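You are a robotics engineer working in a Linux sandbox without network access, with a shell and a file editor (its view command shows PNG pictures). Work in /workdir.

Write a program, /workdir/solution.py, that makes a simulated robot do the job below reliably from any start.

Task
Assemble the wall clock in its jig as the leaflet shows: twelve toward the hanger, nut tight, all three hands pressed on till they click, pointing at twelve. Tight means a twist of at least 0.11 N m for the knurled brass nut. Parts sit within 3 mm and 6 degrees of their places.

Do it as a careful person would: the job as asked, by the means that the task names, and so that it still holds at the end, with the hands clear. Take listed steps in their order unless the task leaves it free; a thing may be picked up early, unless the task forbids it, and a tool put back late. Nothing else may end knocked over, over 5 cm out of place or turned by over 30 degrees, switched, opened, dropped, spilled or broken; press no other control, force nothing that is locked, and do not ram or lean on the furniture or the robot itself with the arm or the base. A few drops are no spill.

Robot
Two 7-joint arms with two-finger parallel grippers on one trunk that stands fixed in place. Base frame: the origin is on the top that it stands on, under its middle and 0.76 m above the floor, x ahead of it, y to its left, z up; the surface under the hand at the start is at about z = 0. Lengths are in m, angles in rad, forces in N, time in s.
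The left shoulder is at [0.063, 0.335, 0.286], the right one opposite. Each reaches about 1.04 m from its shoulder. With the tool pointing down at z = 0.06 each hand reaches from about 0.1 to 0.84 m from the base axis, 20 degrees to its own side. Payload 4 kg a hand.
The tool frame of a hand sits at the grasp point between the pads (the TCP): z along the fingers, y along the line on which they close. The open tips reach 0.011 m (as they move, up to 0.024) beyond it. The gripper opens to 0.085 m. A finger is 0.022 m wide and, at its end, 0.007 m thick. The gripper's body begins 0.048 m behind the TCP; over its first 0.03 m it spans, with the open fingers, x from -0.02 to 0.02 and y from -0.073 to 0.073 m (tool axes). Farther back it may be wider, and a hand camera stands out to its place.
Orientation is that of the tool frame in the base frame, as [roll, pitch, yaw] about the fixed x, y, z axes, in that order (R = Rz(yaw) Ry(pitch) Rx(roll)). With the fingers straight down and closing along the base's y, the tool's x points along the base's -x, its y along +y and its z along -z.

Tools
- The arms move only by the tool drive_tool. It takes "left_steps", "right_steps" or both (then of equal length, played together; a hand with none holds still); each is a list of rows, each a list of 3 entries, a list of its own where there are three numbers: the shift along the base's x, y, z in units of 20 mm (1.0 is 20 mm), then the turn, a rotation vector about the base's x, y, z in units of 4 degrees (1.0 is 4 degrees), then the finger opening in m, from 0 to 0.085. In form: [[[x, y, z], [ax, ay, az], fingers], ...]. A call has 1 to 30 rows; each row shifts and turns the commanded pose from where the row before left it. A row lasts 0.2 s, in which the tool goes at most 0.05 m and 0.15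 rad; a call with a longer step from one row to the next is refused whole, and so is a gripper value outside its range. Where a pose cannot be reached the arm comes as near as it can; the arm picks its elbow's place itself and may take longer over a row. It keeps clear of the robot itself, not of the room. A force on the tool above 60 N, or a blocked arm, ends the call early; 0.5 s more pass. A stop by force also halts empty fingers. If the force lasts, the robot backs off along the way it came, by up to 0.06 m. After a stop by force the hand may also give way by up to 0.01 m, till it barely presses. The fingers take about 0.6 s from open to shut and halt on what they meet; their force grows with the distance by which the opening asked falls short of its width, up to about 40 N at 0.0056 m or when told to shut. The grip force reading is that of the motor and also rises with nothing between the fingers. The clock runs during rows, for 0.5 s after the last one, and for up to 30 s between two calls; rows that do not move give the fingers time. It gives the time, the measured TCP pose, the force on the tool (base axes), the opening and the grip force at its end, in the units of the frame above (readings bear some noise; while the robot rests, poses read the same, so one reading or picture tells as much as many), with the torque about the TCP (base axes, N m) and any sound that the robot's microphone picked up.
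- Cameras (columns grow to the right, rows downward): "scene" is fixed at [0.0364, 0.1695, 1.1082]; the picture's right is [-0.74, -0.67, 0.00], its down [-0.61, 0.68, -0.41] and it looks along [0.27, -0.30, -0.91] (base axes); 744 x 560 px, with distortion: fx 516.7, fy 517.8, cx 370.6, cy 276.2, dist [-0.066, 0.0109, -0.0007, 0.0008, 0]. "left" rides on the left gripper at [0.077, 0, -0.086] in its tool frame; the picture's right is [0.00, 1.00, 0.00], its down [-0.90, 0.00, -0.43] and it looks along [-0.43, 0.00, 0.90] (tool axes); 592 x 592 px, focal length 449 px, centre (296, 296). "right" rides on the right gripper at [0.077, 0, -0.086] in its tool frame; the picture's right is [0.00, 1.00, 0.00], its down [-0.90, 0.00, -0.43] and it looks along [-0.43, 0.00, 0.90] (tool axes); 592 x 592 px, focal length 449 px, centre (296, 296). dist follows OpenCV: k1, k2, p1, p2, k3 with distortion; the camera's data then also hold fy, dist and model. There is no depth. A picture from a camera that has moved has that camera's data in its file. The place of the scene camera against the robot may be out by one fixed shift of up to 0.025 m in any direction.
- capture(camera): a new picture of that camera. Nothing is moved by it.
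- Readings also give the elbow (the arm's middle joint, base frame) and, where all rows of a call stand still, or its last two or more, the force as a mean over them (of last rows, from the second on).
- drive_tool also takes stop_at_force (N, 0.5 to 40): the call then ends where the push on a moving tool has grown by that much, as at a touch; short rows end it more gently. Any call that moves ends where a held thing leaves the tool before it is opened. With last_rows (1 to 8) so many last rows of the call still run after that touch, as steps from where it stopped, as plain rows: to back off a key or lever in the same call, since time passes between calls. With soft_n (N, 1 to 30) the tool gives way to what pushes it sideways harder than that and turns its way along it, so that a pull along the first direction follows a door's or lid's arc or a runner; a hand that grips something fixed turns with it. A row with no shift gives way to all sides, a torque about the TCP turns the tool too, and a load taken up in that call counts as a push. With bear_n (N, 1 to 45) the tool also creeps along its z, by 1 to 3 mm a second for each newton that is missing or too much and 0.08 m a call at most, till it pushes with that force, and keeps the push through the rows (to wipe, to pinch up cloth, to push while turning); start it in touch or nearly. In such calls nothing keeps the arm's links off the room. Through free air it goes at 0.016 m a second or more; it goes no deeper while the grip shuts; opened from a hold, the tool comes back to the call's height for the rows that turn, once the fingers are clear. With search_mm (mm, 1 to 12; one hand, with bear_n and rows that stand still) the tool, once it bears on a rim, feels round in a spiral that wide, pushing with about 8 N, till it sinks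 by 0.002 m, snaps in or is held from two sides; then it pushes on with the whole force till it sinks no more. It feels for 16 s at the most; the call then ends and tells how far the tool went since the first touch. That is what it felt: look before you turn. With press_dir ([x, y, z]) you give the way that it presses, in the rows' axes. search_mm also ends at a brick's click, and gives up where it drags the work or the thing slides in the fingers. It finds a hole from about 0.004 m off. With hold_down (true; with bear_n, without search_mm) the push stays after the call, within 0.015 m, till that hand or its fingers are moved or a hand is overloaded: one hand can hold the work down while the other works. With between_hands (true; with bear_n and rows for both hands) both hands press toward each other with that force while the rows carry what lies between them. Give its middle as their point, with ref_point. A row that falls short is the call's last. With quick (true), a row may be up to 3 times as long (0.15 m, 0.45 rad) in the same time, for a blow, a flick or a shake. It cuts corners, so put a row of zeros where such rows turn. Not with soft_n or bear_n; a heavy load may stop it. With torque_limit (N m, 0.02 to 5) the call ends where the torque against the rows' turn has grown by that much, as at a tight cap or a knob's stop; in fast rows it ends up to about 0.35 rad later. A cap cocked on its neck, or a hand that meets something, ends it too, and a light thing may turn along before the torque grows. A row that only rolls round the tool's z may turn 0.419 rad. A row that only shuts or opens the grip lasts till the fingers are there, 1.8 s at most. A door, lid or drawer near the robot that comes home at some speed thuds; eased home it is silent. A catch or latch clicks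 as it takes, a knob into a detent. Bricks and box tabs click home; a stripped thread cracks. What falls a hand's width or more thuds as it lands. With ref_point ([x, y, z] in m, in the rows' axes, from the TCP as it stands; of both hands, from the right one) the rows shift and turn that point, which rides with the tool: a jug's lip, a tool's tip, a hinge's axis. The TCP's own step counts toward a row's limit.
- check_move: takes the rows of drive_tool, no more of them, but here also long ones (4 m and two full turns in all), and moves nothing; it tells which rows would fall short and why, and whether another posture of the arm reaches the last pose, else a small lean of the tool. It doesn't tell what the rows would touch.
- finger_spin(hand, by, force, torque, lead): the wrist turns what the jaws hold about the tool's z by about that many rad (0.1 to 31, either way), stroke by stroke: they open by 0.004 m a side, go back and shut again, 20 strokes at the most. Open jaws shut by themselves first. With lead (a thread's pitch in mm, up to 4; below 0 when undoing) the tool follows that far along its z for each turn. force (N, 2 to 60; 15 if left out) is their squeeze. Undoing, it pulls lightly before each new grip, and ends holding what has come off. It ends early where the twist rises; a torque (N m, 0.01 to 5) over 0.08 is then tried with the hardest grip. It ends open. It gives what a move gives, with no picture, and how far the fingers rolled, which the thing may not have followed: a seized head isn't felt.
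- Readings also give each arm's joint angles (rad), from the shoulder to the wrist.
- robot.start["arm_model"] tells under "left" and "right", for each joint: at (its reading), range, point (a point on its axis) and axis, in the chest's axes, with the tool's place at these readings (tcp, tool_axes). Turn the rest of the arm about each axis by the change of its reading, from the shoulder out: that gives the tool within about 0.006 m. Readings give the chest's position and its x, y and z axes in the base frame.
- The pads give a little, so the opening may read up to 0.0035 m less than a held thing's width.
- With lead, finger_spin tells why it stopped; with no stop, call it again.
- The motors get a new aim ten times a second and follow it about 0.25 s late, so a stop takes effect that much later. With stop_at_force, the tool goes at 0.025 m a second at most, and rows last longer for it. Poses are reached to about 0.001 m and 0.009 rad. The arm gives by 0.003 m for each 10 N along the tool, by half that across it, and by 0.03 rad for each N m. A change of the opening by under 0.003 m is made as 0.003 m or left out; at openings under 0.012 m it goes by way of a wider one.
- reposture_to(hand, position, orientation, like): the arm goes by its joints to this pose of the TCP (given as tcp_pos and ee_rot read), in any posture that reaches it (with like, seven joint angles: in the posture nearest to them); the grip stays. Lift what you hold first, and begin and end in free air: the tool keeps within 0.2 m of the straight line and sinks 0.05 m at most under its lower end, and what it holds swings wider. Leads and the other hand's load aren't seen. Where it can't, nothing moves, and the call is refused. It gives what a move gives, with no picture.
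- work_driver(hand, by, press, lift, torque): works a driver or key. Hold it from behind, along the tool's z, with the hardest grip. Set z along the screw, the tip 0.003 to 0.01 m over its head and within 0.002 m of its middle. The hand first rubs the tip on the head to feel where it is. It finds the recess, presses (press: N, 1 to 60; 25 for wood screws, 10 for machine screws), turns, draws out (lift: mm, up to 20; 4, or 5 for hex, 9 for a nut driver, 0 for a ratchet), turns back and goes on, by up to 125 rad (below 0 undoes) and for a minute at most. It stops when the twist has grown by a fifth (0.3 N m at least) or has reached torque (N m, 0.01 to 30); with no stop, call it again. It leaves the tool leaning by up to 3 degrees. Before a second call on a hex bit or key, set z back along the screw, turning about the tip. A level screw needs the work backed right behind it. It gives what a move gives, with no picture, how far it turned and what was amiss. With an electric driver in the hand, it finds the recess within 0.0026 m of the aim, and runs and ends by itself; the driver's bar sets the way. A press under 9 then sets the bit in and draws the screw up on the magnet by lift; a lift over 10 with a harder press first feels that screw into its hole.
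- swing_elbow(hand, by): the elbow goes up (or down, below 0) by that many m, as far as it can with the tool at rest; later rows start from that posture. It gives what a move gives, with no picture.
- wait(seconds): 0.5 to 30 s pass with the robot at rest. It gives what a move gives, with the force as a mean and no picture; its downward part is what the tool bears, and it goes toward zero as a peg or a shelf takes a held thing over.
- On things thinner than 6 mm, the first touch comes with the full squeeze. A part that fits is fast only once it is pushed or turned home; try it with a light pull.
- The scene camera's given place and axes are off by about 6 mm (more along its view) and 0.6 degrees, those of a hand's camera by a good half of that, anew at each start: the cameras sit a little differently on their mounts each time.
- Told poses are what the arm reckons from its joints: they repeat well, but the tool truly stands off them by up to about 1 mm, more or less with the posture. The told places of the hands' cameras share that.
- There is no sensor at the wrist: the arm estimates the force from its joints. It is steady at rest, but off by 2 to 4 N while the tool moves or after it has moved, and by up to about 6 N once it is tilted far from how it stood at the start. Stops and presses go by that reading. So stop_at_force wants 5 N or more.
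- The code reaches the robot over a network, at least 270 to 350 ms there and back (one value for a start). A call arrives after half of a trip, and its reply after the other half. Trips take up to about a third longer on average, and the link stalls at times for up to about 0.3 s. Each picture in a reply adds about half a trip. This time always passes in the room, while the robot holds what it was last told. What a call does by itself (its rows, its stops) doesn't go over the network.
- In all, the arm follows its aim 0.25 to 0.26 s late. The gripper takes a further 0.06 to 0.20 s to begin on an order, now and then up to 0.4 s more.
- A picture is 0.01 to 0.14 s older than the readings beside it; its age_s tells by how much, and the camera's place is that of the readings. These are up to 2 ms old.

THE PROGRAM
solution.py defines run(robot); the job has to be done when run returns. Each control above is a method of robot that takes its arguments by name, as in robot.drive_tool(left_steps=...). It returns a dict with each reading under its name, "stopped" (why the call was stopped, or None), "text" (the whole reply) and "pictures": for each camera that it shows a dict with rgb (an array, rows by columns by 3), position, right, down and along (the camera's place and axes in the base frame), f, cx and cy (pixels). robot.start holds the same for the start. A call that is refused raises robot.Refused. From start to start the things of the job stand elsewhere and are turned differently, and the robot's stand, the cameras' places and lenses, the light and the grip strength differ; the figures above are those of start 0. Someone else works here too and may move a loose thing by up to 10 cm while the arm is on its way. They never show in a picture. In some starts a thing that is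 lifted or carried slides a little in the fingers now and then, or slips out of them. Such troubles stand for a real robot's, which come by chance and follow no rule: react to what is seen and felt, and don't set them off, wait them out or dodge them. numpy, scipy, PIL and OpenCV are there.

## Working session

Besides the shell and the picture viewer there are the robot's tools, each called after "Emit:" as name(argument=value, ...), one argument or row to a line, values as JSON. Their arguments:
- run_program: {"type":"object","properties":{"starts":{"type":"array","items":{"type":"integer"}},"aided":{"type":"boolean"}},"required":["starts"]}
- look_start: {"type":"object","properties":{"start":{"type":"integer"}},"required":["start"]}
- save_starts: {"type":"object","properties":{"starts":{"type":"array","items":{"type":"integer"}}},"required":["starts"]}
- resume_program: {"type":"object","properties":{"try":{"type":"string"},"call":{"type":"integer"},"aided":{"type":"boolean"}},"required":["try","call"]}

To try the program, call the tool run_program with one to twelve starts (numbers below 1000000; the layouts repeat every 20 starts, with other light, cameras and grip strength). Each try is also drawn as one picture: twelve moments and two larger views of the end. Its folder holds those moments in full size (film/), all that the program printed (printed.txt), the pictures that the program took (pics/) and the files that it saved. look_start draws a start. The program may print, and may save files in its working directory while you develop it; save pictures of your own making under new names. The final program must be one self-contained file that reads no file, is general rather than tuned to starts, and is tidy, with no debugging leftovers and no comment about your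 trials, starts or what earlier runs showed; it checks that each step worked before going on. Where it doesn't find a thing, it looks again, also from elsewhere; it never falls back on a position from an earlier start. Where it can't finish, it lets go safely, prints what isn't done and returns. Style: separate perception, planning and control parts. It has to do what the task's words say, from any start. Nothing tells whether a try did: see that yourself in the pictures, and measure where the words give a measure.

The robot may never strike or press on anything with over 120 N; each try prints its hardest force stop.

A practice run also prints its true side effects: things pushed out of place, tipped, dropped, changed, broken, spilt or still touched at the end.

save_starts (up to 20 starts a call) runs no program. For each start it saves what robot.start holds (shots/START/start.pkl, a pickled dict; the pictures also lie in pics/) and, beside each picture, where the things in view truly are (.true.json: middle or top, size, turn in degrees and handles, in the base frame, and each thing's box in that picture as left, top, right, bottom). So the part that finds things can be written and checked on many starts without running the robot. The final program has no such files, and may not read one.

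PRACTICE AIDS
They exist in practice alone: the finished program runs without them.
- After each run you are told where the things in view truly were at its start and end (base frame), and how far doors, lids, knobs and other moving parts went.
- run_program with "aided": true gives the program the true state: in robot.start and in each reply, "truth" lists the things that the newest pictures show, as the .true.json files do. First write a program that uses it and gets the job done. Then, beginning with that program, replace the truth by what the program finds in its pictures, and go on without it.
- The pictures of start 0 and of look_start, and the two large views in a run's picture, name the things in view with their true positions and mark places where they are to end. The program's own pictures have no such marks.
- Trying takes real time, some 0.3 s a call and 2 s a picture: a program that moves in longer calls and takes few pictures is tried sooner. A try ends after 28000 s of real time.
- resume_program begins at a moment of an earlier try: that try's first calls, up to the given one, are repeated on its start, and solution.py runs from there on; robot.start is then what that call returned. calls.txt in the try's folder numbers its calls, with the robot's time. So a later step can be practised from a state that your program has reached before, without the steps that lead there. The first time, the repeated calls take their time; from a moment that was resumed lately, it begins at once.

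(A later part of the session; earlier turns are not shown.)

```bash
cd /workdir; ls; ls dev src; wc -l src/*.py; cat dev/mk.sh; cat src/a_head.py src/b_things.py
```

```text
__pycache__
dev
pics
runs
shots
solution.py
src
start0
view
dev:
aid1.py
aid2.py
aid3.py
aid4.py
ba0.py
ba1.py
base.py
base2.py
cal_test.py
calls.py
data.py
geo.py
geo2.py
hooks.py
mk.sh
mont.py
mount1_cam.npy
mount1_tcp.npy
p.sh
replay.py
skel.py
t1.py
t10.py
t2.py
t3.py
t4.py
t5.py
t6.py
t7.py
t8.py
t9.py
tail.py
x1.py
x2.py
x_common.py
x_drop.py

src:
a_head.py
b_things.py
c_perception.py
d_planning.py
e_control.py
f_job.py
   75 src/a_head.py
  219 src/b_things.py
  332 src/c_perception.py
  296 src/d_planning.py
  147 src/e_control.py
  536 src/f_job.py
 1605 total
#!/bin/bash
cd /workdir
if [ "$1" = final ]; then cat src/*.py > solution.py; else cat src/*.py dev/tail.py $@ dev/hooks.py > solution.py; fi
python -m py_compile solution.py && wc -l solution.py
"""Assemble the wall clock in its jig with the left arm.

Lengths are in mm and angles in rad; a pose is a 4 x 4 matrix in the base frame.
The file has five parts: the things, perception, planning, control and the job.
"""
import itertools
from dataclasses import dataclass, replace

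import cv2
import numpy as np
from scipy.optimize import least_squares
from scipy.spatial.transform import Rotation

DEGREE = np.pi / 180
UP = np.array([0.0, 0.0, 1.0])


class Trouble(Exception):
    """The job cannot go on."""


def shift(x=0.0, y=0.0, z=0.0):
    pose = np.eye(4)
    pose[:3, 3] = x, y, z
    return pose


def turn(x=0.0, y=0.0, z=0.0):
    pose = np.eye(4)
    pose[:3, :3] = Rotation.from_rotvec([x, y, z]).as_matrix()
    return pose


def inverse(pose):
    return np.linalg.inv(pose)


def apply(pose, points):
    return np.asarray(points, float) @ pose[:3, :3].T + pose[:3, 3]


def unit(vectors):
    return vectors / (np.linalg.norm(vectors, axis=-1, keepdims=True) + 1e-12)


def nudged(pose, step):
    """The pose shifted by step[:3] and turned about its own origin by step[3:], in base axes."""
    moved = turn(*step[3:]) @ pose
    moved[:3, 3] = pose[:3, 3] + step[:3]
    return moved


def step_between(start, end):
    """The step that nudges one pose into the other."""
    spin = Rotation.from_matrix(end[:3, :3] @ start[:3, :3].T).as_rotvec()
    return np.r_[end[:3, 3] - start[:3, 3], spin]


def heading(pose):
    return np.arctan2(pose[1, 0], pose[0, 0])


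def tilt(pose):
    return np.arccos(np.clip(pose[2, 2], -1, 1))


def wrapped(angle):
    return (angle + np.pi) % (2 * np.pi) - np.pi


def level(pose):
    """The pose set upright, with its place and heading kept."""
    return shift(*pose[:3, 3]) @ turn(z=heading(pose))


# ======================================================================================
# The things: shapes of the parts, the board and the gripper
# ======================================================================================

def circle(radius, start=0.0, end=2 * np.pi):
    angles = np.linspace(start, end, 49)
    return radius * np.c_[np.cos(angles), np.sin(angles)]


def rectangle(half_x, half_y):
    return np.array([(1, -1), (1, 1), (-1, 1), (-1, -1), (1, -1)]) * (half_x, half_y)


def mirrored(half):
    """An anticlockwise outline, from the (x, half width) pairs of one side."""
    half = np.array(half, float)
    return np.r_[half * (1, -1), half[::-1]]


def inside(outline, spacing):
    """A grid of the points within an outline."""
    low, high = outline.min(0), outline.max(0)
    grid = itertools.product(*[np.arange(a, b + 1e-6, spacing) for a, b in zip(low, high)])
    contour = outline.astype(np.float32)
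    return np.array([p for p in grid if cv2.pointPolygonTest(contour, p, False) >= 0])


def at_height(points, z):
    return np.c_[points, np.full(len(points), float(z))]


class Shape:
    """A rigid thing as the edges that show in a picture, and points that show its colour."""

    def __init__(self, colour=None, spacing=1.0):
        self.colour = colour
        self.spacing = spacing
        self.edges = np.zeros((0, 13))      # point, run, normals of its two faces, convex or not
        self.rings = np.zeros((0, 4))       # radius, height, radial and axial part of the normal
        self.core = np.zeros((0, 3))        # points within the thing
        self.skin = np.zeros((0, 3))        # points that cover it densely

    def edge(self, outline, z, facing=1, wall=0, convex=True):
        """Add an edge round a flat face; its wall looks outward (1), inward (-1) or isn't there."""
        along = np.r_[0, np.cumsum(np.linalg.norm(np.diff(outline, axis=0), axis=1))]
        marks = np.linspace(0, along[-1], int(np.ceil(along[-1] / self.spacing)) + 1)
        line = at_height(np.c_[np.interp(marks, along, outline[:, 0]),
                               np.interp(marks, along, outline[:, 1])], z)
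        runs = np.diff(line, axis=0)
        faces = np.tile(facing * UP, (len(runs), 1))
        walls = wall * unit(np.cross(runs, UP)) if wall else faces
        rows = np.c_[line[:-1] + runs / 2, runs, faces, walls, np.full(len(runs), convex)]
        self.edges = np.r_[self.edges, rows]
        return self

    def plate(self, outline, low, high):
        self.edge(outline, high, 1, 1).edge(outline, low, -1, 1)
        cover = inside(outline, 0.7)
        self.skin = np.r_[self.skin, at_height(cover, low), at_height(cover, high)]
        return self

    def round(self, profile):
        """Add a smooth surface round the z axis, from (radius, height) pairs going up."""
        profile = np.array(profile, float)
        runs = np.diff(profile, axis=0)
        self.rings = np.r_[self.rings, np.c_[profile[:-1] + runs / 2, runs[:, 1], -runs[:, 0]]]
        return self

    def tube(self, radius, low, high):
        return self.round([(radius, z) for z in np.linspace(low, high, int(high - low) + 1)])

    def hole(self, radius, low, high):
        wall = -1 if high - low < radius else 0
        return self.edge(circle(radius), high, 1, wall).edge(circle(radius), low, -1, wall)

    def coloured(self, points):
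        self.core = np.r_[self.core, points]
        return self

    def contour(self, eye):
        """The edges seen from a point in the shape's frame: points, runs, how clearly they show."""
        sight = eye - self.edges[:, :3]
        seen = sum(((self.edges[:, k:k + 3] * sight).sum(1) > 0).astype(int) for k in (6, 9))
        crease = (self.edges[:, 6:9] != self.edges[:, 9:12]).any(1)
        clearness = np.where(seen == 2, np.where(crease, 0.3, 1.0), seen * self.edges[:, 12])
        parts = [np.c_[self.edges[:, :6], clearness][clearness > 0]]
        radius, z, outward, upward = self.rings.T
        cosine = (radius * outward - (eye[2] - z) * upward) / (np.hypot(*eye[:2]) * outward + 1e-9)
        for side in (-1, 1):
            angle = np.arctan2(eye[1], eye[0]) + side * np.arccos(np.clip(cosine, -1, 1))
            c, s = np.cos(angle), np.sin(angle)
            points = np.c_[radius * c, radius * s, z]
            rays = unit(eye - points)
            across = unit(np.cross(np.c_[outward * c, outward * s, upward], rays))
            length = np.abs((np.c_[-upward * c, -upward * s, outward] * across).sum(1))
            runs = across * np.maximum(length, 0.1)[:, None]
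            parts.append(np.c_[points, runs, np.ones(len(z))][np.abs(cosine) < 1])
        rows = np.concatenate(parts)
        return rows[:, :3], rows[:, 3:6], rows[:, 6]


def ring_shape(colour, radius, low, high):
    shape = Shape(colour).plate(circle(radius), low, high).tube(radius, low, high)
    shape.skin[shape.skin[:, 2] == low, 2] = 0
    return shape.hole(4.3, low, high).coloured(at_height(circle(radius / 2 + 2.15), (low + high) / 2))


def hand_shape(colour, blade, hole=None):
    """A hand along x: a blade on a bored hub or, with no hole, on a domed cap."""
    shape = Shape(colour).plate(mirrored(blade), 4.5, 5.8)
    shape.edge(circle(7), 0, -1, 1).coloured(at_height(circle(4.8)[::3], 3))
    shape.coloured([(x, 0, 5) for x in np.arange(8, blade[-1][0] - 6, 1.5)])
    cover = inside(circle(7), 0.7)
    shape.skin = np.r_[shape.skin, at_height(cover, 0), at_height(cover, 6)]
    if hole is None:
        dome = [(7 * np.cos(a), 4.5 + 3.8 * np.sin(a)) for a in np.linspace(0, 1.4, 30)]
        return shape.tube(7, 0, 4.5).round(dome)
    gap = np.arcsin(blade[0][1] / 7)
    return shape.edge(circle(7, gap, 2 * np.pi - gap), 6, 1, 1).tube(7, 0, 6).hole(hole, 0, 6)


def dial_shape():
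    """The dial's rim and hole; its twelve lies along x. The print is learnt from pictures."""
    shape = Shape("ivory").edge(circle(4.3), 5)
    shape.spacing = 2.5
    shape.edge(circle(75), 12.2, 1, 1).edge(circle(75), 0, -1, 1)
    shape.edge(circle(69.9), 12.2, 1, -1).edge(circle(69.9), 5, 1, -1, convex=False)
    cover = inside(circle(75), 0.7)
    shape.skin = np.r_[np.c_[cover, np.where(np.hypot(*cover.T) > 69.5, 14, 5)], at_height(cover[::7], 0)]
    return shape.coloured(at_height(np.r_[circle(30), circle(48), circle(66)], 5))


def twelve_mark_shape():
    """The black triangle under the dial's twelve."""
    outline = np.array([(34.9, -6.3), (46.8, 0), (34.9, 6.3), (34.9, -6.3)])
    return Shape("grey").edge(outline, 5).coloured(at_height(circle(2) + (39, 0), 5))


def shaft_shape(above=0.0):
    """The stepped shaft as far as it stands free; heights count from the top of the board."""
    shape = Shape(spacing=0.6)
    for radius, low, high in [(4, 17, 33), (2.55, 36, 41), (1.7, 42, 47), (0.95, 48, 51)]:
        if high > above + 1:
            shape.tube(radius, max(low, above), high).edge(circle(radius), max(low, above), 1, 1, convex=False)
    return shape


def movement_shape(body):
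    """The movement's shaft on the z axis and its hanger along x, with or without its body."""
    shape = shaft_shape()
    shape.colour, shape.spacing = "grey", 1.5
    if body:
        shape.edge(rectangle(28, 28), 14)
    end = circle(9, -np.pi / 2, np.pi / 2) + (45.7, 0)
    shape.edge(np.r_[[(25.5, -9)], end, [(25.5, 9), (25.5, -9)]], 17)
    shape.edge(circle(3.25) + (45.8, 0), 17)
    return shape.coloured(at_height(np.r_[circle(15), circle(22)], 17))


@dataclass(eq=False)
class Part:
    """A loose part. Its origin is the middle of its hole, on its underside."""
    name: str
    kind: str
    shape: Shape
    width: float            # across, where it is gripped
    height: float           # of the wall that is gripped
    bite: float             # the fingertips' best height over its underside
    peg: tuple              # where it waits, in the board's frame
    foot: float             # radius of that peg's foot
    seat: float             # height of its underside over the board once it is on the shaft
    slack: float            # it is on the shaft when it gets within this of its seat

    def middle(self, pose):
        return apply(pose, self.shape.core).mean(0)


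HOUR_BLADE = [(6, 3.5), (23.5, 3.1), (28.8, 7.5), (42, 0)]
MINUTE_BLADE = [(6.5, 2.8), (36, 2.2), (43.8, 5.2), (63, 0)]
SECOND_BLADE = [(6.7, 2.1), (64, 1.1)]

GASKET = Part("gasket", "ring", ring_shape("grey", 16, 0, 3), 32, 3, -2, (52, -135, 12), 9.5, 17, 6)
DIAL = Part("dial", "dial", dial_shape(), 6, 14, 6, (0, 200, 10), 31, 20, 6)
WASHER = Part("washer", "ring", ring_shape("grey", 11.1, 0.5, 1.5), 22, 2, -2.5, (52, -200, 12), 7, 25, 6)
NUT = Part("nut", "ring", ring_shape("yellow", 10, 0, 8), 20, 8, 2, (52, -262, 10), 7, 27, 8)
HOUR = Part("hour hand", "hand", hand_shape("grey", HOUR_BLADE, 2.8), 14, 6, 1.4, (-62, -135, 14), 5, 36, 5)
MINUTE = Part("minute hand", "hand", hand_shape("yellow", MINUTE_BLADE, 1.8), 14, 6, 1.4, (-62, -199, 14), 5, 42, 5)
SECOND = Part("second hand", "hand", hand_shape("red", SECOND_BLADE), 14, 6, 1.4, (-62, -262, 14), 5, 48, 1.9)
PARTS = [GASKET, DIAL, WASHER, NUT, HOUR, MINUTE, SECOND]

BOARD_TOP = 40.0
BOARD_HALF = (90, 300)
SHAFT_TOP = 52.0

FULL_OPENING = 85.0
DOWN = np.diag([-1.0, 1.0, -1.0, 1.0])
CAMERA_MOUNT = shift(77, 0, -86.4) @ turn(y=-25.48 * DEGREE) @ turn(z=np.pi / 2)
HAND_HULL = np.array([*itertools.product((-20, 20), (-73, 73), [-60]), *itertools.product([105], (-45, 45), (-70, -110)),
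                      *at_height(circle(50)[::4], -150), *at_height(circle(55)[::4], -340)])


def finger_reach(opening):
    """How far the fingertips stand beyond the tool's origin; they swing forward as they close."""
    return np.sqrt(57.5 ** 2 - (opening / 2 - 5.5) ** 2) - 33.6


def gripper_points(opening, sweep=0.0):
    """Points on the gripper's underside, with the room that each finger sweeps as it closes."""
    pad = itertools.product(np.linspace(-11, 11, 12), np.linspace(-sweep, 7, 6), [0])
    sides = itertools.product((-11, 11), (0, 7), range(3, 40, 4))
    rib = [(x, min(7 + 2.6 * rise, 12.5 + 0.5 * rise), rise + 1.5)
           for x in (-8, -4, 0, 4, 8) for rise in (1, *range(2, 41, 3))]
    links = itertools.product(range(-20, 21, 10), range(0, 41, 8), [42])
    x, out, rise = np.array([*pad, *sides, *rib, *links]).T
    finger = np.c_[x, out + opening / 2, finger_reach(opening) - rise]
    camera = list(itertools.product((55, 100), (-45, 0, 45), [-70]))
    return np.r_[finger, finger * (1, -1, 1), camera]
```

```bash
cd /workdir; cat src/c_perception.py
```

```text
# ======================================================================================
# Perception: finding shapes in the hand camera's pictures
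# ======================================================================================

OPPONENT_COLOURS = np.array([[0.33, 0.8, 0.3], [0.33, -0.8, 0.3], [0.33, 0, -0.6]], np.float32)
# Colours as (log red/green, log green/blue) against the dial's face: middle and spread.
COLOURS = {"grey": ((-0.05, -0.1), (0.12, 0.16)), "ivory": ((0, 0), (0.12, 0.25)),
           "yellow": ((0.25, 0.95), (0.16, 0.35)), "red": ((1.0, 0), (0.35, 0.25))}


def edge_field(rgb, blur):
    """Per pixel a complex number: twice the direction across the edge, of size 1 on its crest."""
    channels = cv2.GaussianBlur(rgb @ OPPONENT_COLOURS, (0, 0), blur)
    slope = cv2.Sobel(channels, -1, 1, 0) + 1j * cv2.Sobel(channels, -1, 0, 1)
    power = (np.abs(slope) ** 2).sum(2).astype(np.float32)
    grain = 6 * np.median(power[power > 0]) + 30
    return ((slope ** 2).sum(2) / (cv2.dilate(power, np.ones((5, 5))) + grain)).astype(np.complex64)


def hue(rgb):
    return -np.diff(np.log(rgb + 6.0), axis=-1)


def sample(image, pixels):
    """The image's values at an array of (column, row) places."""
    if np.iscomplexobj(image):
        pair = sample(image[..., None].view(np.float32), pixels)
        return pair[..., 0] + 1j * pair[..., 1]
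    grid = pixels.astype(np.float32).reshape(len(pixels), -1, 2)
    values = cv2.remap(image, grid, None, cv2.INTER_LINEAR, borderMode=cv2.BORDER_REPLICATE)
    return values.reshape(pixels.shape[:-1] + image.shape[2:])


class Camera:
    """What is learnt about the hand camera: its seat on the tool and its colour cast."""

    def __init__(self):
        self.mount = CAMERA_MOUNT
        self.cast = np.array([0.02, 0.06])

    def likeness(self, rgb, colour):
        middle, spread = COLOURS[colour]
        return np.exp(-0.5 * (((hue(rgb) - self.cast - middle) / spread) ** 2).sum(-1))


class View:
    """A picture, with the tool's pose and the fingers' opening when it was taken."""

    def __init__(self, picture, tool, opening, camera):
        self.rgb = picture["rgb"].astype(np.float32)
        self.focal = picture["f"]
        self.centre = np.array([picture["cx"], picture["cy"]]) - 0.5
        self.tool, self.opening, self.camera = tool, opening, camera
        self.edges = edge_field(self.rgb, 0.9)

    @property
    def pose(self):
        return self.tool @ self.camera.mount

    def project(self, points):
        local = apply(inverse(self.pose), points)
        return self.centre + self.focal * local[..., :2] / np.maximum(local[..., 2:], 1.0)

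    def rays(self, pixels):
        return at_height((pixels - self.centre) / self.focal, 1) @ self.pose[:3, :3].T

    def shows(self, points):
        """Which points lie in the picture and are not behind a finger."""
        pixels = self.project(points)
        shown = ((pixels > 3) & (pixels < np.array(self.rgb.shape[1::-1]) - 4)).all(-1)
        eye = self.camera.mount[:3, 3]
        sight = apply(inverse(self.tool), points) - eye
        for x, lowest, thick in [(19, 38, 1), (11, -1, 0), (7, 1, 1), (0, -1, 1), (-11, -1, 0)]:
            share = (x - eye[0]) / np.minimum(sight[..., 0], -1e-6)
            out = np.abs(eye[1] + share * sight[..., 1]) - self.opening / 2
            depth = eye[2] + share * sight[..., 2]
            rise = finger_reach(self.opening) - depth
            back = np.where(rise > 38, 60, 15 if thick else 8)
            shown &= ~((share < 1) & (rise > lowest) & ((out > -1) & (out < back) | (depth < -47.5)))
        return shown

    def flatten(self, plane, half, cell):
        """The picture laid onto a square of a plane, and which of it is shown."""
        steps = np.arange(-half, half + cell / 2, cell)
        points = apply(plane, np.stack([*np.meshgrid(steps, steps), np.zeros((len(steps),) * 2)], -1))
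        shrink = cell * self.focal / np.linalg.norm(plane[:3, 3] - self.pose[:3, 3])
        smooth = cv2.GaussianBlur(self.rgb, (0, 0), 0.4 * shrink) if shrink > 1.3 else self.rgb
        return sample(smooth, self.project(points)), self.shows(points)

    def trace(self, shape, pose):
        """A shape's visible edges: their points, pixels, normals in the picture and weights."""
        points, runs, clearness = shape.contour(apply(inverse(pose), self.pose[:3, 3]))
        ends = self.project(apply(pose, points + runs))
        points = apply(pose, points)
        pixels = self.project(points)
        weights = clearness * np.linalg.norm(ends - pixels, axis=1)
        shown = self.shows(points)
        normals = unit(ends - pixels)[:, ::-1] * (1, -1)
        seen_share = weights[shown].sum() / weights.sum()
        return points[shown], pixels[shown], normals[shown], weights[shown], seen_share

    def edge_strength(self, pixels, normals, offsets):
        """How well the picture's edges agree with the given ones, at offsets along their normals."""
        field = sample(self.edges, pixels[:, None] + offsets[:, None] * normals[:, None])
        agreement = field * (normals[:, :1] - 1j * normals[:, 1:]) ** 2
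        return np.maximum(agreement.real - 0.7 * np.abs(agreement.imag), 0)


@dataclass
class Sighting:
    pose: np.ndarray
    score: float


def edge_equations(shape, pose, view, window):
    """Normal equations for the step that brings a shape's edges onto the nearest ones seen."""
    points, pixels, normals, weights, _ = view.trace(shape, pose)
    if len(points) < 8:
        return np.zeros((6, 6)), np.zeros(6)
    offsets = np.arange(-np.ceil(2 * window) - 1, np.ceil(2 * window) + 2)
    strength = view.edge_strength(pixels, normals, offsets)
    before, at, after = strength[:, :-2], strength[:, 1:-1], strength[:, 2:]
    crests = offsets[1:-1] + 0.5 * (after - before) / np.maximum(2 * at - before - after, 1e-3)
    pull = ((at >= before) & (at > after)) * at * np.exp(-0.5 * (crests / window) ** 2)
    best = np.arange(len(points)), pull.argmax(1)
    local = apply(inverse(view.pose), points)
    slopes = np.c_[normals, -(normals * local[:, :2]).sum(1) / local[:, 2]] * view.focal / local[:, 2:]
    slopes = slopes @ view.pose[:3, :3].T
    jacobian = np.c_[slopes, np.cross(points - pose[:3, 3], slopes)]
    weighted = jacobian.T * (pull[best] * weights / (6 * window ** 2))
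    return weighted @ jacobian, weighted @ crests[best]


def match(shape, pose, views, slop=0.6):
    """From 0 to 1, how well the pictures bear out a shape at a pose, in its edges' worst direction."""
    found = expected = 0.0
    colours, shares = [], []
    for view in views:
        points, pixels, normals, weights, share = view.trace(shape, pose)
        if share < 0.2:
            continue
        shares.append(share)
        support = view.edge_strength(pixels, normals, np.linspace(-slop, slop, 5)).max(1)
        facing = weights[:, None] * (normals @ circle(1, 0, np.pi)[::4].T) ** 2
        found += weights.sum() * (support @ facing / (facing.sum(0) + 0.01 * weights.sum())).min()
        expected += weights.sum()
        core = apply(pose, shape.core)
        core = core[view.shows(core)]
        if len(core):
            colours.append(view.camera.likeness(sample(view.rgb, view.project(core)), shape.colour).mean())
    if not shares:
        return 0.0
    colour = min(1.0, 0.3 + 1.6 * np.mean(colours)) if colours else 1.0
    return found / expected * colour * min(1.0, max(shares) / 0.5)


def fit(shape, guess, views, play, reach=3.0):
    """Fit a shape to the pictures, from a guess that is within about reach.

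    play: the guess's standard errors in (x, y, z, tilt, heading), as mm and degrees.
    """
    stiffness = np.diag(1 / np.r_[play[:3], np.array(play)[[3, 3, 4]] * DEGREE] ** 2)
    pose = guess
    scales = [v.focal / np.linalg.norm(guess[:3, 3] - v.pose[:3, 3]) for v in views]
    for share in [1, 1, 0.7, 0.5, 0.35, 0.25, 0.15, 0.1, 0, 0]:
        matrix, vector = stiffness, stiffness @ step_between(pose, guess)
        for view, scale in zip(views, scales):
            more = edge_equations(shape, pose, view, max(1.0, 0.7 * reach * share * scale))
            matrix, vector = matrix + more[0], vector + more[1]
        pose = nudged(pose, np.linalg.solve(matrix, vector))
    return Sighting(pose, match(shape, pose, views))


def scan(shape, view, centre, radius, attitudes, cell=0.8, count=4):
    """Slide a shape in each attitude over a picture, round a point; gives the likeliest poses."""
    extent = np.linalg.norm(shape.edges[:, :3], axis=1).max() + 6
    margin = int(np.ceil(extent / cell))
    half = (int(radius / cell) + margin) * cell
    rgb, shown = view.flatten(shift(*centre), half, cell)
    edges = cv2.GaussianBlur(edge_field(rgb, 0.8)[..., None].view(np.float32), (0, 0), 1.0)
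    field = np.dstack([edges, view.camera.likeness(rgb, shape.colour)]).astype(np.float32) * shown[..., None]
    eye = view.pose[:3, 3] - centre

    def cells(points):
        return (eye[:2] + (points - eye)[:, :2] * eye[2] / (eye[2] - points[:, 2:])) / cell

    hits = []
    for attitude in attitudes:
        points, runs, clearness = shape.contour(apply(inverse(attitude), eye))
        places = cells(apply(attitude, points))
        runs = (cells(apply(attitude, points + runs)) - places) @ (1j, 1)
        strokes = clearness * runs ** 2 / (np.abs(runs) + 1e-9)
        strokes = np.conj(strokes) / np.abs(strokes).sum()
        core = cells(apply(attitude, shape.core))
        spots = np.rint(np.r_[places, core]).astype(int)
        corner = spots.min(0)
        template = np.zeros((*(spots.max(0) - corner + 1)[::-1], 3), np.float32)
        values = np.r_[np.c_[strokes.real, strokes.imag, np.zeros(len(strokes))],
                       np.tile([0, 0, 0.3 / len(core)], (len(core), 1))]
        np.add.at(template, tuple((spots - corner).T[::-1]), values)
        first = np.maximum(corner + margin, 0)
        last = first + 2 * int(radius / cell) + template.shape[1::-1]
        scores = cv2.matchTemplate(field[first[1]:last[1], first[0]:last[0]], template, cv2.TM_CCORR)
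        for _ in range(2):
            _, score, _, spot = cv2.minMaxLoc(scores)
            place = (first + spot - corner) * cell - half
            hits.append((score, shift(*(centre + np.r_[place, 0])) @ attitude))
            cv2.circle(scores, spot, int(6 / cell), -1, -1)
    hits.sort(key=lambda hit: -hit[0])
    return [pose for _, pose in hits[:count]]


def headings(count):
    return [turn(z=2 * np.pi * k / count) for k in range(count)]


def attitudes(part, thorough):
    """The ways in which a part may lie, in groups that are searched for one by one."""
    def leaning(angles, ways):
        return [way @ turn(y=angle * DEGREE) for angle in angles for way in ways]

    if part.kind == "dial":
        return [[np.eye(4)], leaning((12, 24, 36), headings(12))]
    if part.kind == "ring":
        return [[np.eye(4)], leaning((25, 50), headings(8)), leaning([90], headings(24)[:12])]
    rolls = (0, 90, -90, 180, 45, -45) if thorough else (0, 90, -90)
    pitches = (3, -28, 28) if thorough else (3,)
    return [[lean @ turn(x=roll * DEGREE) for lean in leaning(pitches, headings(48))] for roll in rolls]


def best_of(sightings):
    return max(sightings, key=lambda sighting: sighting.score, default=Sighting(np.eye(4), 0.0))


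def turned_to_match(shape, pose, views):
    """The pose turned about its own axis to where the shape matches best."""
    return max((pose @ way for way in headings(180)), key=lambda p: match(shape, p, views, 1.5))


def recognise(part, views, centre, radius, thorough):
    """Search round a point for a part lying in any way; more views than one give its depth."""
    cell = 1.5 if part.kind == "dial" else 0.8
    sightings = []
    for view, group in itertools.product(views, attitudes(part, thorough)):
        for pose in scan(part.shape, view, centre, radius, group, cell, 2):
            if len(views) > 1:
                ray = pose[:3, 3] - view.pose[:3, 3]
                deeper = [shift(*(ray * z / ray[2])) @ pose for z in np.arange(-15, 15.1, 1.25) * cell / 0.8]
                pose = max(deeper, key=lambda p: match(part.shape, p, views, 3.0))
            sightings.append(fit(part.shape, pose, views, (5, 5, 5, 15, 10), 3 * cell))
    best = best_of(sightings)
    if part.kind == "ring" and best.pose[2, 2] < 0:
        best.pose = best.pose @ shift(z=part.height) @ turn(x=np.pi)
    return best_of([best, fit(part.shape, best.pose, views, (5, 5, 5, 15, 10), 1.5)])


def locate_movement(view, centre):
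    shape = movement_shape(body=True)
    guesses = scan(shape, view, centre, 150, headings(48), 1.0, 6)
    return best_of([fit(shape, guess, [view], (5, 5, 3, 0.1, 10)) for guess in guesses])


def follow_marks(views, face, levels):
    """Where the same marks of the dial's face lie in each picture, and which of them were found."""
    half, cell = 80, 0.4
    flats = []
    for view in views:
        rgb, shown = view.flatten(face, half, cell)
        grey = rgb.mean(2)
        even = cv2.GaussianBlur(grey, (0, 0), 1.0) / (cv2.GaussianBlur(grey, (0, 0), 14) + 10)
        flats.append((np.clip(150 * even, 0, 255).astype(np.uint8), cv2.erode(np.uint8(shown), np.ones((21, 21)))))
    radius = np.hypot(*(np.indices(flats[0][0].shape) * cell - half))
    mask = np.uint8((radius > 12) & (radius < 60)) * flats[0][1]
    marks = cv2.goodFeaturesToTrack(flats[0][0], 80, 0.05, 12, mask=mask, blockSize=9)
    if marks is None:
        return None, np.zeros((len(views), 0), bool)
    pixels, found = [], []
    for view, (flat, shown) in zip(views, flats):
        places, status, error = cv2.calcOpticalFlowPyrLK(flats[0][0], flat, marks, None, maxLevel=levels)
        pixels.append(view.project(apply(face, at_height(places[:, 0] * cell - half, 0))))
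        found.append((status[:, 0] > 0) & (error[:, 0] < 12) & (sample(shown, places[:, 0]) > 0))
    return pixels, np.array(found)


def calibrate(camera, views, face):
    """Correct the camera's seat till all views agree on a level face, whose height is found too.

    Returns that face and the disagreement that is left, in mm.
    """
    def seat(x):
        return nudged(CAMERA_MOUNT, np.r_[x[:2], 0, x[3:] / 200])

    def disagreement(x):
        camera.mount = seat(x)
        rays = np.array([view.rays(p) for view, p in zip(views, pixels)])
        eyes = np.array([view.pose[:3, 3] for view in views])[:, None]
        places = (eyes + rays * (x[2] - eyes[..., 2:]) / rays[..., 2:])[..., :2]
        middle = (places * found[..., None]).sum(0) / np.maximum(found.sum(0), 1)[:, None]
        return (places - middle)[found].ravel()

    x = np.array([0, 0, face[2, 3], 0, 0, 0], float)
    for levels in (4, 2, 1):
        camera.mount = seat(x)
        pixels, found = follow_marks(views, face, levels)
        if found.sum(1).min() < 8:
            return face, np.inf
        x = least_squares(disagreement, x, loss="soft_l1", f_scale=0.2).x
        face = shift(*face[:2, 3], x[2])
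    return face, np.median(np.abs(disagreement(x)))


def printed_dial(view, pose):
    """The dial's shape together with the edges of its print, as a view shows them."""
    half, cell = 68, 0.4
    rgb, shown = view.flatten(pose @ shift(z=5), half, cell)
    field = edge_field(rgb, 1.2)
    crests = cv2.Canny(np.uint8(cv2.GaussianBlur(rgb, (0, 0), 1.2)), 40, 90, L2gradient=True) > 0
    rows, columns = np.nonzero(crests & shown & (np.abs(field) > 0.7))
    places, across = np.c_[columns, rows] * cell - half, np.angle(field[rows, columns]) / 2
    keep = (np.hypot(*places.T) > 14) & (np.hypot(*places.T) < 66)
    shape = dial_shape()
    for place, angle in list(zip(places[keep], across[keep]))[::max(1, keep.sum() // 700)]:
        run = 0.7 * np.array([-np.sin(angle), np.cos(angle)])
        shape.edge(np.array([place - run, place + run]), 5)
    return shape


def colour_cast(view, dial):
    """The hue that the dial's ivory face takes in this camera."""
    return np.median(hue(sample(view.rgb, view.project(apply(dial, DIAL.shape.core)))), axis=0)
```

```bash
cd /workdir; cat src/d_planning.py
```

```text
# ======================================================================================
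# Planning: where to look from, how to grip, which way to go
# ======================================================================================

HEADING_RANGE = (-25 * DEGREE, 215 * DEGREE)    # what the wrist reaches with the elbow at ease
CORNER_PITCH = 20 * DEGREE                      # level pads ride over a thin ring that lies flat; their corners don't


def tool_pose(place, bearing, lean=(0.0, 0.0)):
    """The tool pointing down, turned by a bearing, then leant about the base's x and y."""
    return shift(*place) @ turn(*lean) @ turn(z=bearing) @ DOWN


def lean_of(axis):
    """The turn about x and y that brings the vertical onto an axis."""
    return unit(np.cross(UP, axis))[:2] * np.arccos(np.clip(axis[2], -1, 1))


def bearing_and_lean(tool):
    lean = lean_of(-tool[:3, 2])
    middle = np.mean(HEADING_RANGE)
    return middle + wrapped(heading(turn(*-lean) @ tool @ DOWN) - middle), lean


def within_reach(tool):
    return HEADING_RANGE[0] <= bearing_and_lean(tool)[0] <= HEADING_RANGE[1]


class Scene:
    """Where things are believed to be. A part that is held or lost has no pose."""

    def __init__(self, movement):
        self.board = movement
        self.movement = movement
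        self.twelve = 0.0       # the way that the hands are to point, from the hanger
        self.poses = {}
        self.last_seen = {}

    def lose(self, part, place):
        self.poses.pop(part, None)
        self.last_seen[part] = np.array(place)

    def seat(self, part):
        return self.movement @ shift(z=part.seat) @ turn(z=self.twelve if part.kind == "hand" else 0)

    def move_all(self, change):
        self.board, self.movement = change @ self.board, change @ self.movement
        self.poses = {part: change @ pose for part, pose in self.poses.items()}

    def intrusion(self, tool):
        """The shift that keeps the hand and the wrist off the furniture beyond the board and off the trunk."""
        hull = apply(tool, HAND_HULL)
        x, y, _ = apply(inverse(self.board), hull).T
        beyond = (x - np.where(y < -270, 140, 175)).max()
        return shift(x=-beyond if beyond > 0 else max(0.0, 80 - hull[:, 0].min()))

    def has_room_for(self, tool):
        return within_reach(tool) and self.intrusion(tool)[0, 3] == 0

    def on_shaft(self, pose):
        x, y, z = apply(inverse(self.movement), pose[:3, 3])
        return np.hypot(x, y) < 2.5 and z < SHAFT_TOP and tilt(pose) < 25 * DEGREE

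    def mounted(self, part):
        return part in self.poses and self.on_shaft(self.poses[part])

    def rise(self, part):
        """How far a part is above its seat."""
        return (self.poses[part] - self.seat(part))[2, 3]

    def twist(self, part):
        """How far a part is turned from twelve."""
        return 0.0 if part.kind == "ring" else wrapped(heading(self.poses[part]) - heading(self.seat(part)))

    def stack_height(self):
        """How far up the shaft is covered, over the board."""
        return max([GASKET.seat] + [part.seat + self.rise(part) + (5 if part is DIAL else part.height)
                                    for part in PARTS if self.mounted(part)])

    def relief(self, without=None):
        return Relief(self, without)


class Relief:
    """A map of how high things stand on and round the board."""
    HALF = np.array([260, 460])

    def __init__(self, scene, without):
        self.to_board = inverse(scene.board)
        self.widened = {}
        self.heights = np.full(2 * self.HALF + 1, -BOARD_TOP, np.float32)
        x, y = np.indices(self.heights.shape) - self.HALF[:, None, None]
        blocks = [((0, 0), BOARD_HALF, 0), ((0, 0), (37, 37), 14), ((0, 0), (28, 28), 17), ((40, 0), (15, 9), 17)]
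        posts = [((0, 0), 4, 36), ((0, 0), 2.6, 42), ((0, 0), 1.8, SHAFT_TOP)]
        for part in PARTS:
            posts += [(part.peg[:2], part.foot, part.peg[2]), (part.peg[:2], 2.5 if part.kind == "hand" else 4, 19)]
            if part.kind == "hand":
                blocks.append(((part.peg[0] + 25, part.peg[1]), (3, 8), 18.5))
        areas = [((abs(x - a) <= dx) & (abs(y - b) <= dy), top) for (a, b), (dx, dy), top in blocks]
        areas += [(np.hypot(x - a, y - b) <= radius, top) for (a, b), radius, top in posts]
        for area, top in areas:
            self.heights[area] = np.maximum(self.heights[area], top)
        for part, pose in scene.poses.items():
            if part is not without:
                cells, tops = self.cells(apply(pose, part.shape.skin))
                np.maximum.at(self.heights, cells, tops)

    def cells(self, points):
        local = apply(self.to_board, points)
        return tuple(np.clip(np.rint(local[:, :2]).astype(int) + self.HALF, 0, 2 * self.HALF).T), local[:, 2]

    def overlap(self, points, margin):
        """How far the points have to rise to clear all that lies within a margin beside them."""
        if margin not in self.widened:
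            disc = cv2.getStructuringElement(cv2.MORPH_ELLIPSE, (2 * margin + 1,) * 2)
            self.widened[margin] = cv2.dilate(self.heights, disc)
        cells, heights = self.cells(points)
        return float((self.widened[margin][cells] - heights).max())

    def floor(self, place):
        return place[2] + self.overlap(np.array([place]), 0)

    def sinkage(self, part, pose):
        """How deep a part at a pose would lie in what is under it; below zero it would float."""
        skin = part.shape.skin
        return self.overlap(apply(pose, skin[np.hypot(*skin[:, :2].T) > 6]), 0)


def viewpoint(camera, target, height, bearing, slant):
    """The upright tool pose whose camera sees a target from a height, so far off the vertical."""
    tool = tool_pose((0, 0, 0), bearing)
    eye = target + apply(turn(z=bearing), (-height * np.tan(slant), 0, height))
    return shift(*(eye - apply(tool, camera.mount[:3, 3]))) @ tool


def plan_route(start, goal, points, relief, margin, via=()):
    """Tool poses, a short step apart, that take the given points over everything on the way."""
    states = [np.r_[tool[:3, 3], np.hstack(bearing_and_lean(tool))] for tool in (start, goal)]
    corners = np.array([states[0][:2], *via, states[1][:2]])
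    along = np.r_[0, np.cumsum(np.linalg.norm(np.diff(corners, axis=0), axis=1) + 1e-6)]
    spacing = 1.7 * margin
    change = states[1] - states[0]
    count = int(np.ceil(max(along[-1] / spacing, np.linalg.norm(change[3:]) / 0.12, 1)))
    shares = np.linspace(0, 1, count + 1)
    path = []
    for share in shares:
        state = states[0] + share * change
        place = [np.interp(share * along[-1], along, corners[:, k]) for k in (0, 1)]
        path.append(tool_pose((*place, state[2]), state[3], state[4:]))
    lowest = np.array([p[2, 3] + relief.overlap(apply(p, points), margin) + 0.7 * margin for p in path])
    apart = np.abs(np.subtract.outer(range(count + 1), range(count + 1)))
    lowest = (lowest - spacing * np.maximum(apart - 1, 0)).max(1)
    return [shift(z=max(0.0, low - p[2, 3])) @ p for p, low in zip(path, lowest)] + [goal]


def lane(scene, part, place):
    """Corners that lead a part from the pegs to the jig along the free strip between the pegs."""
    y = apply(inverse(scene.board), place)[1]
    if part is DIAL or y > -125:
        return []
    x = -22 if part.kind == "hand" else 20
    return list(apply(scene.board, [(x, y + 8, 0), (x, -112, 0)])[:, :2])


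def turning_path(scene, tool, angle):
    """Tool poses that turn what the tool holds about the shaft."""
    angles = np.linspace(0, angle, int(abs(angle) / (2 * DEGREE)) + 2)[1:]
    return [scene.movement @ turn(z=a) @ inverse(scene.movement) @ tool for a in angles]


def mounting_pose(scene, part, held):
    """The tool pose that puts a held part on its seat, or None if that grip doesn't allow it."""
    seat = scene.seat(part)
    tool = seat @ inverse(held)
    if part.kind == "ring":
        tool = seat @ turn(z=heading(seat) - bearing_and_lean(tool)[0]) @ inverse(held)
    askew = np.linalg.norm(bearing_and_lean(tool)[1]) > (15 if part.kind == "hand" else 28) * DEGREE
    by_blade = part.kind == "hand" and abs(held[0, 3]) > 11
    return tool if scene.has_room_for(tool) and not askew and not by_blade else None


@dataclass
class Grasp:
    tool: np.ndarray
    width: float            # of what lies between the pads
    spare: float            # how far the tool may stay higher and still grip
    cost: float
    site: np.ndarray        # the point of the part that comes between the pads
    by_faces: bool = False
    graze: float = 0.0      # how far the fingertips are to reach into what the part lies on
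    opening: float = FULL_OPENING


def rim_grasps(part, pose):
    """Grips across the dial's rim."""
    for angle, flip in itertools.product(np.arange(0, 360, 15) * DEGREE, (0, np.pi)):
        rim = pose @ turn(z=angle) @ shift(0, -72.5, part.bite)
        tool = rim @ turn(z=flip) @ DOWN @ shift(z=-finger_reach(part.width))
        cost = 2 * abs(wrapped(angle + flip)) + flip + 0.1 * (rim[2, 3] < pose[2, 3])
        yield Grasp(tool, part.width, 3.0, cost, apply(turn(z=angle), (0, -72.5, 9)))


def pinch_grasps(part, pose):
    """Grips on a ring or a hand: across its wall or its blade or, where it stands on edge, by its faces."""
    axis, blade = pose[:3, 2] * np.sign(pose[2, 2]), pose[:3, 0]
    leans = [np.zeros(2)]
    if 8 * DEGREE < np.arccos(min(axis[2], 1)) < 50 * DEGREE:
        leans.append(unit(lean_of(axis)) * min(np.linalg.norm(lean_of(axis)), 30 * DEGREE))
    first = heading(pose) if part.kind == "hand" else 0.0
    sites = [(0, part.width)] + [(17, 5), (27, 5)] * (part.kind == "hand")
    for lean, k, (x, width) in itertools.product(leans, range(36), sites):
        frame = tool_pose((0, 0, 0), first + k * 10 * DEGREE, lean)
        across = abs(frame[:3, 1] @ axis)
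        by_faces = across > np.cos(35 * DEGREE)
        crossed = part.kind == "hand" and abs(frame[:3, 1] @ blade) > np.sin(12 * DEGREE)
        if crossed or not (by_faces or across < np.sin(18 * DEGREE)):
            continue
        site = np.array([x, 0, 5 if x else part.height / 2])
        holds = [(offset, 0.0) for offset in (0, 3.5, -3.5, 7, -7)]
        if by_faces:
            width, depth, spare = (2 if x else part.height), 1.0, 0.25 * width
        elif x:
            depth, spare = 3.0, 2.0
        else:
            depth, spare = part.height / 2 - part.bite, part.height - part.bite - 3
            holds += [(-8.5, -CORNER_PITCH), (8.5, CORNER_PITCH)] * (part.height < 4)
        for offset, pitch in holds:
            tool = (shift(*apply(pose, site)) @ frame @ shift(z=depth) @ turn(y=pitch)
                    @ shift(offset, 0, -finger_reach(width)))
            cost = (0.5 * abs(bearing_and_lean(frame)[0]) + 0.25 * abs(offset) + 10 * across * (not by_faces)
                    + 4 * np.linalg.norm(lean) + 0.2 * x)
            yield Grasp(tool, width, spare + 2.8 * (pitch != 0), cost, site, by_faces, graze=0.6 * (pitch != 0))


def gripped(grasp, pose):
    """The part's pose in the tool's frame once the pads have squared and centred it."""
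    held = inverse(grasp.tool) @ pose
    site, axis = apply(held, grasp.site), held[:3, 2]
    squared = np.sign(axis[1]) * np.eye(3)[1] if grasp.by_faces else unit(axis * (1, 0, 1))
    held = turn(*unit(np.cross(axis, squared)) * np.arccos(min(axis @ squared, 1))) @ held
    return shift(*(site * (1, 0, 1) - apply(held, grasp.site))) @ held


def plan_grasp(scene, part, pose, failed=()):
    """The best grip that clears everything round a part and differs from those that failed."""
    relief = scene.relief(without=part)
    options = [g for g in (rim_grasps if part is DIAL else pinch_grasps)(part, pose) if scene.has_room_for(g.tool)]
    for grasp in options:
        grasp.cost += 8 * (mounting_pose(scene, part, gripped(grasp, pose)) is None)
        grasp.cost += sum(3 for other in failed if np.linalg.norm(step_between(other, grasp.tool) * [1, 1, 1, 15, 15, 15]) < 3)
    best = None
    for grasp in sorted(options, key=lambda g: g.cost):
        if best and best.cost <= grasp.cost:
            break
        for gap, margin, cost in [(7, 3, 0), (4, 2, 1), (2.5, 1, 3), (2, 0, 7)]:
            opening = max(grasp.width + 2 * gap, 13.0)
            sweep = (opening - grasp.width) / 2 - margin
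            points = apply(grasp.tool @ shift(z=finger_reach(grasp.width) - finger_reach(opening)),
                           gripper_points(opening, sweep))
            rise = max(0.0, relief.overlap(points, margin) + 0.2 - grasp.graze)
            cost += grasp.cost + 0.5 * rise
            if rise <= grasp.spare and (best is None or cost < best.cost):
                best = replace(grasp, tool=shift(z=rise) @ grasp.tool, spare=grasp.spare - rise,
                               cost=cost, opening=opening)
    return best


def plan_set_down(scene, part, held, tool, opening):
    """The tool pose that lays a held part on a free spot, as nearly upright and straight as it can."""
    def awkwardness(frame):
        lying = frame @ held
        askew = 0 if part.kind == "ring" else abs(wrapped(heading(lying) - heading(scene.board)))
        bearing, lean = bearing_and_lean(frame)
        flat = np.arccos(min(abs(lying[2, 2]), 1)) if part.kind == "ring" else tilt(lying)
        return 4 * flat + askew + 0.2 * abs(bearing) + np.linalg.norm(lean)

    leans = [np.array(lean) * DEGREE for lean in itertools.product(range(-42, 43, 6), repeat=2) if np.hypot(*lean) < 43]
    bearings = np.arange(*HEADING_RANGE, 5 * DEGREE)
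    frame = min((tool_pose((0, 0, 0), b, lean) for b in bearings for lean in leans), key=awkwardness)
    load = apply(frame @ held, part.shape.skin[::5])
    points = np.r_[apply(frame, gripper_points(opening)), load]
    relief = scene.relief()

    def resting(spot):
        place = apply(scene.board, (*spot, 0)) - load.mean(0) * (1, 1, 0)
        return shift(*place) @ shift(z=relief.overlap(points + place, 2)) @ frame

    def unfitness(spot):
        pose = resting(spot)
        crowding = sum(max(0.0, relief.overlap(points + pose[:3, 3], margin)) > 1 for margin in (8, 14, 20))
        return (10 * abs(pose[2, 3] + load[:, 2].min() - BOARD_TOP) + 100 * crowding + 1e4 * (not scene.has_room_for(pose))
                + 0.2 * np.linalg.norm(pose[:2, 3] - tool[:2, 3]))

    return resting(min(itertools.product(range(-50, 51, 5), range(-260, 261, 5)), key=unfitness))
```

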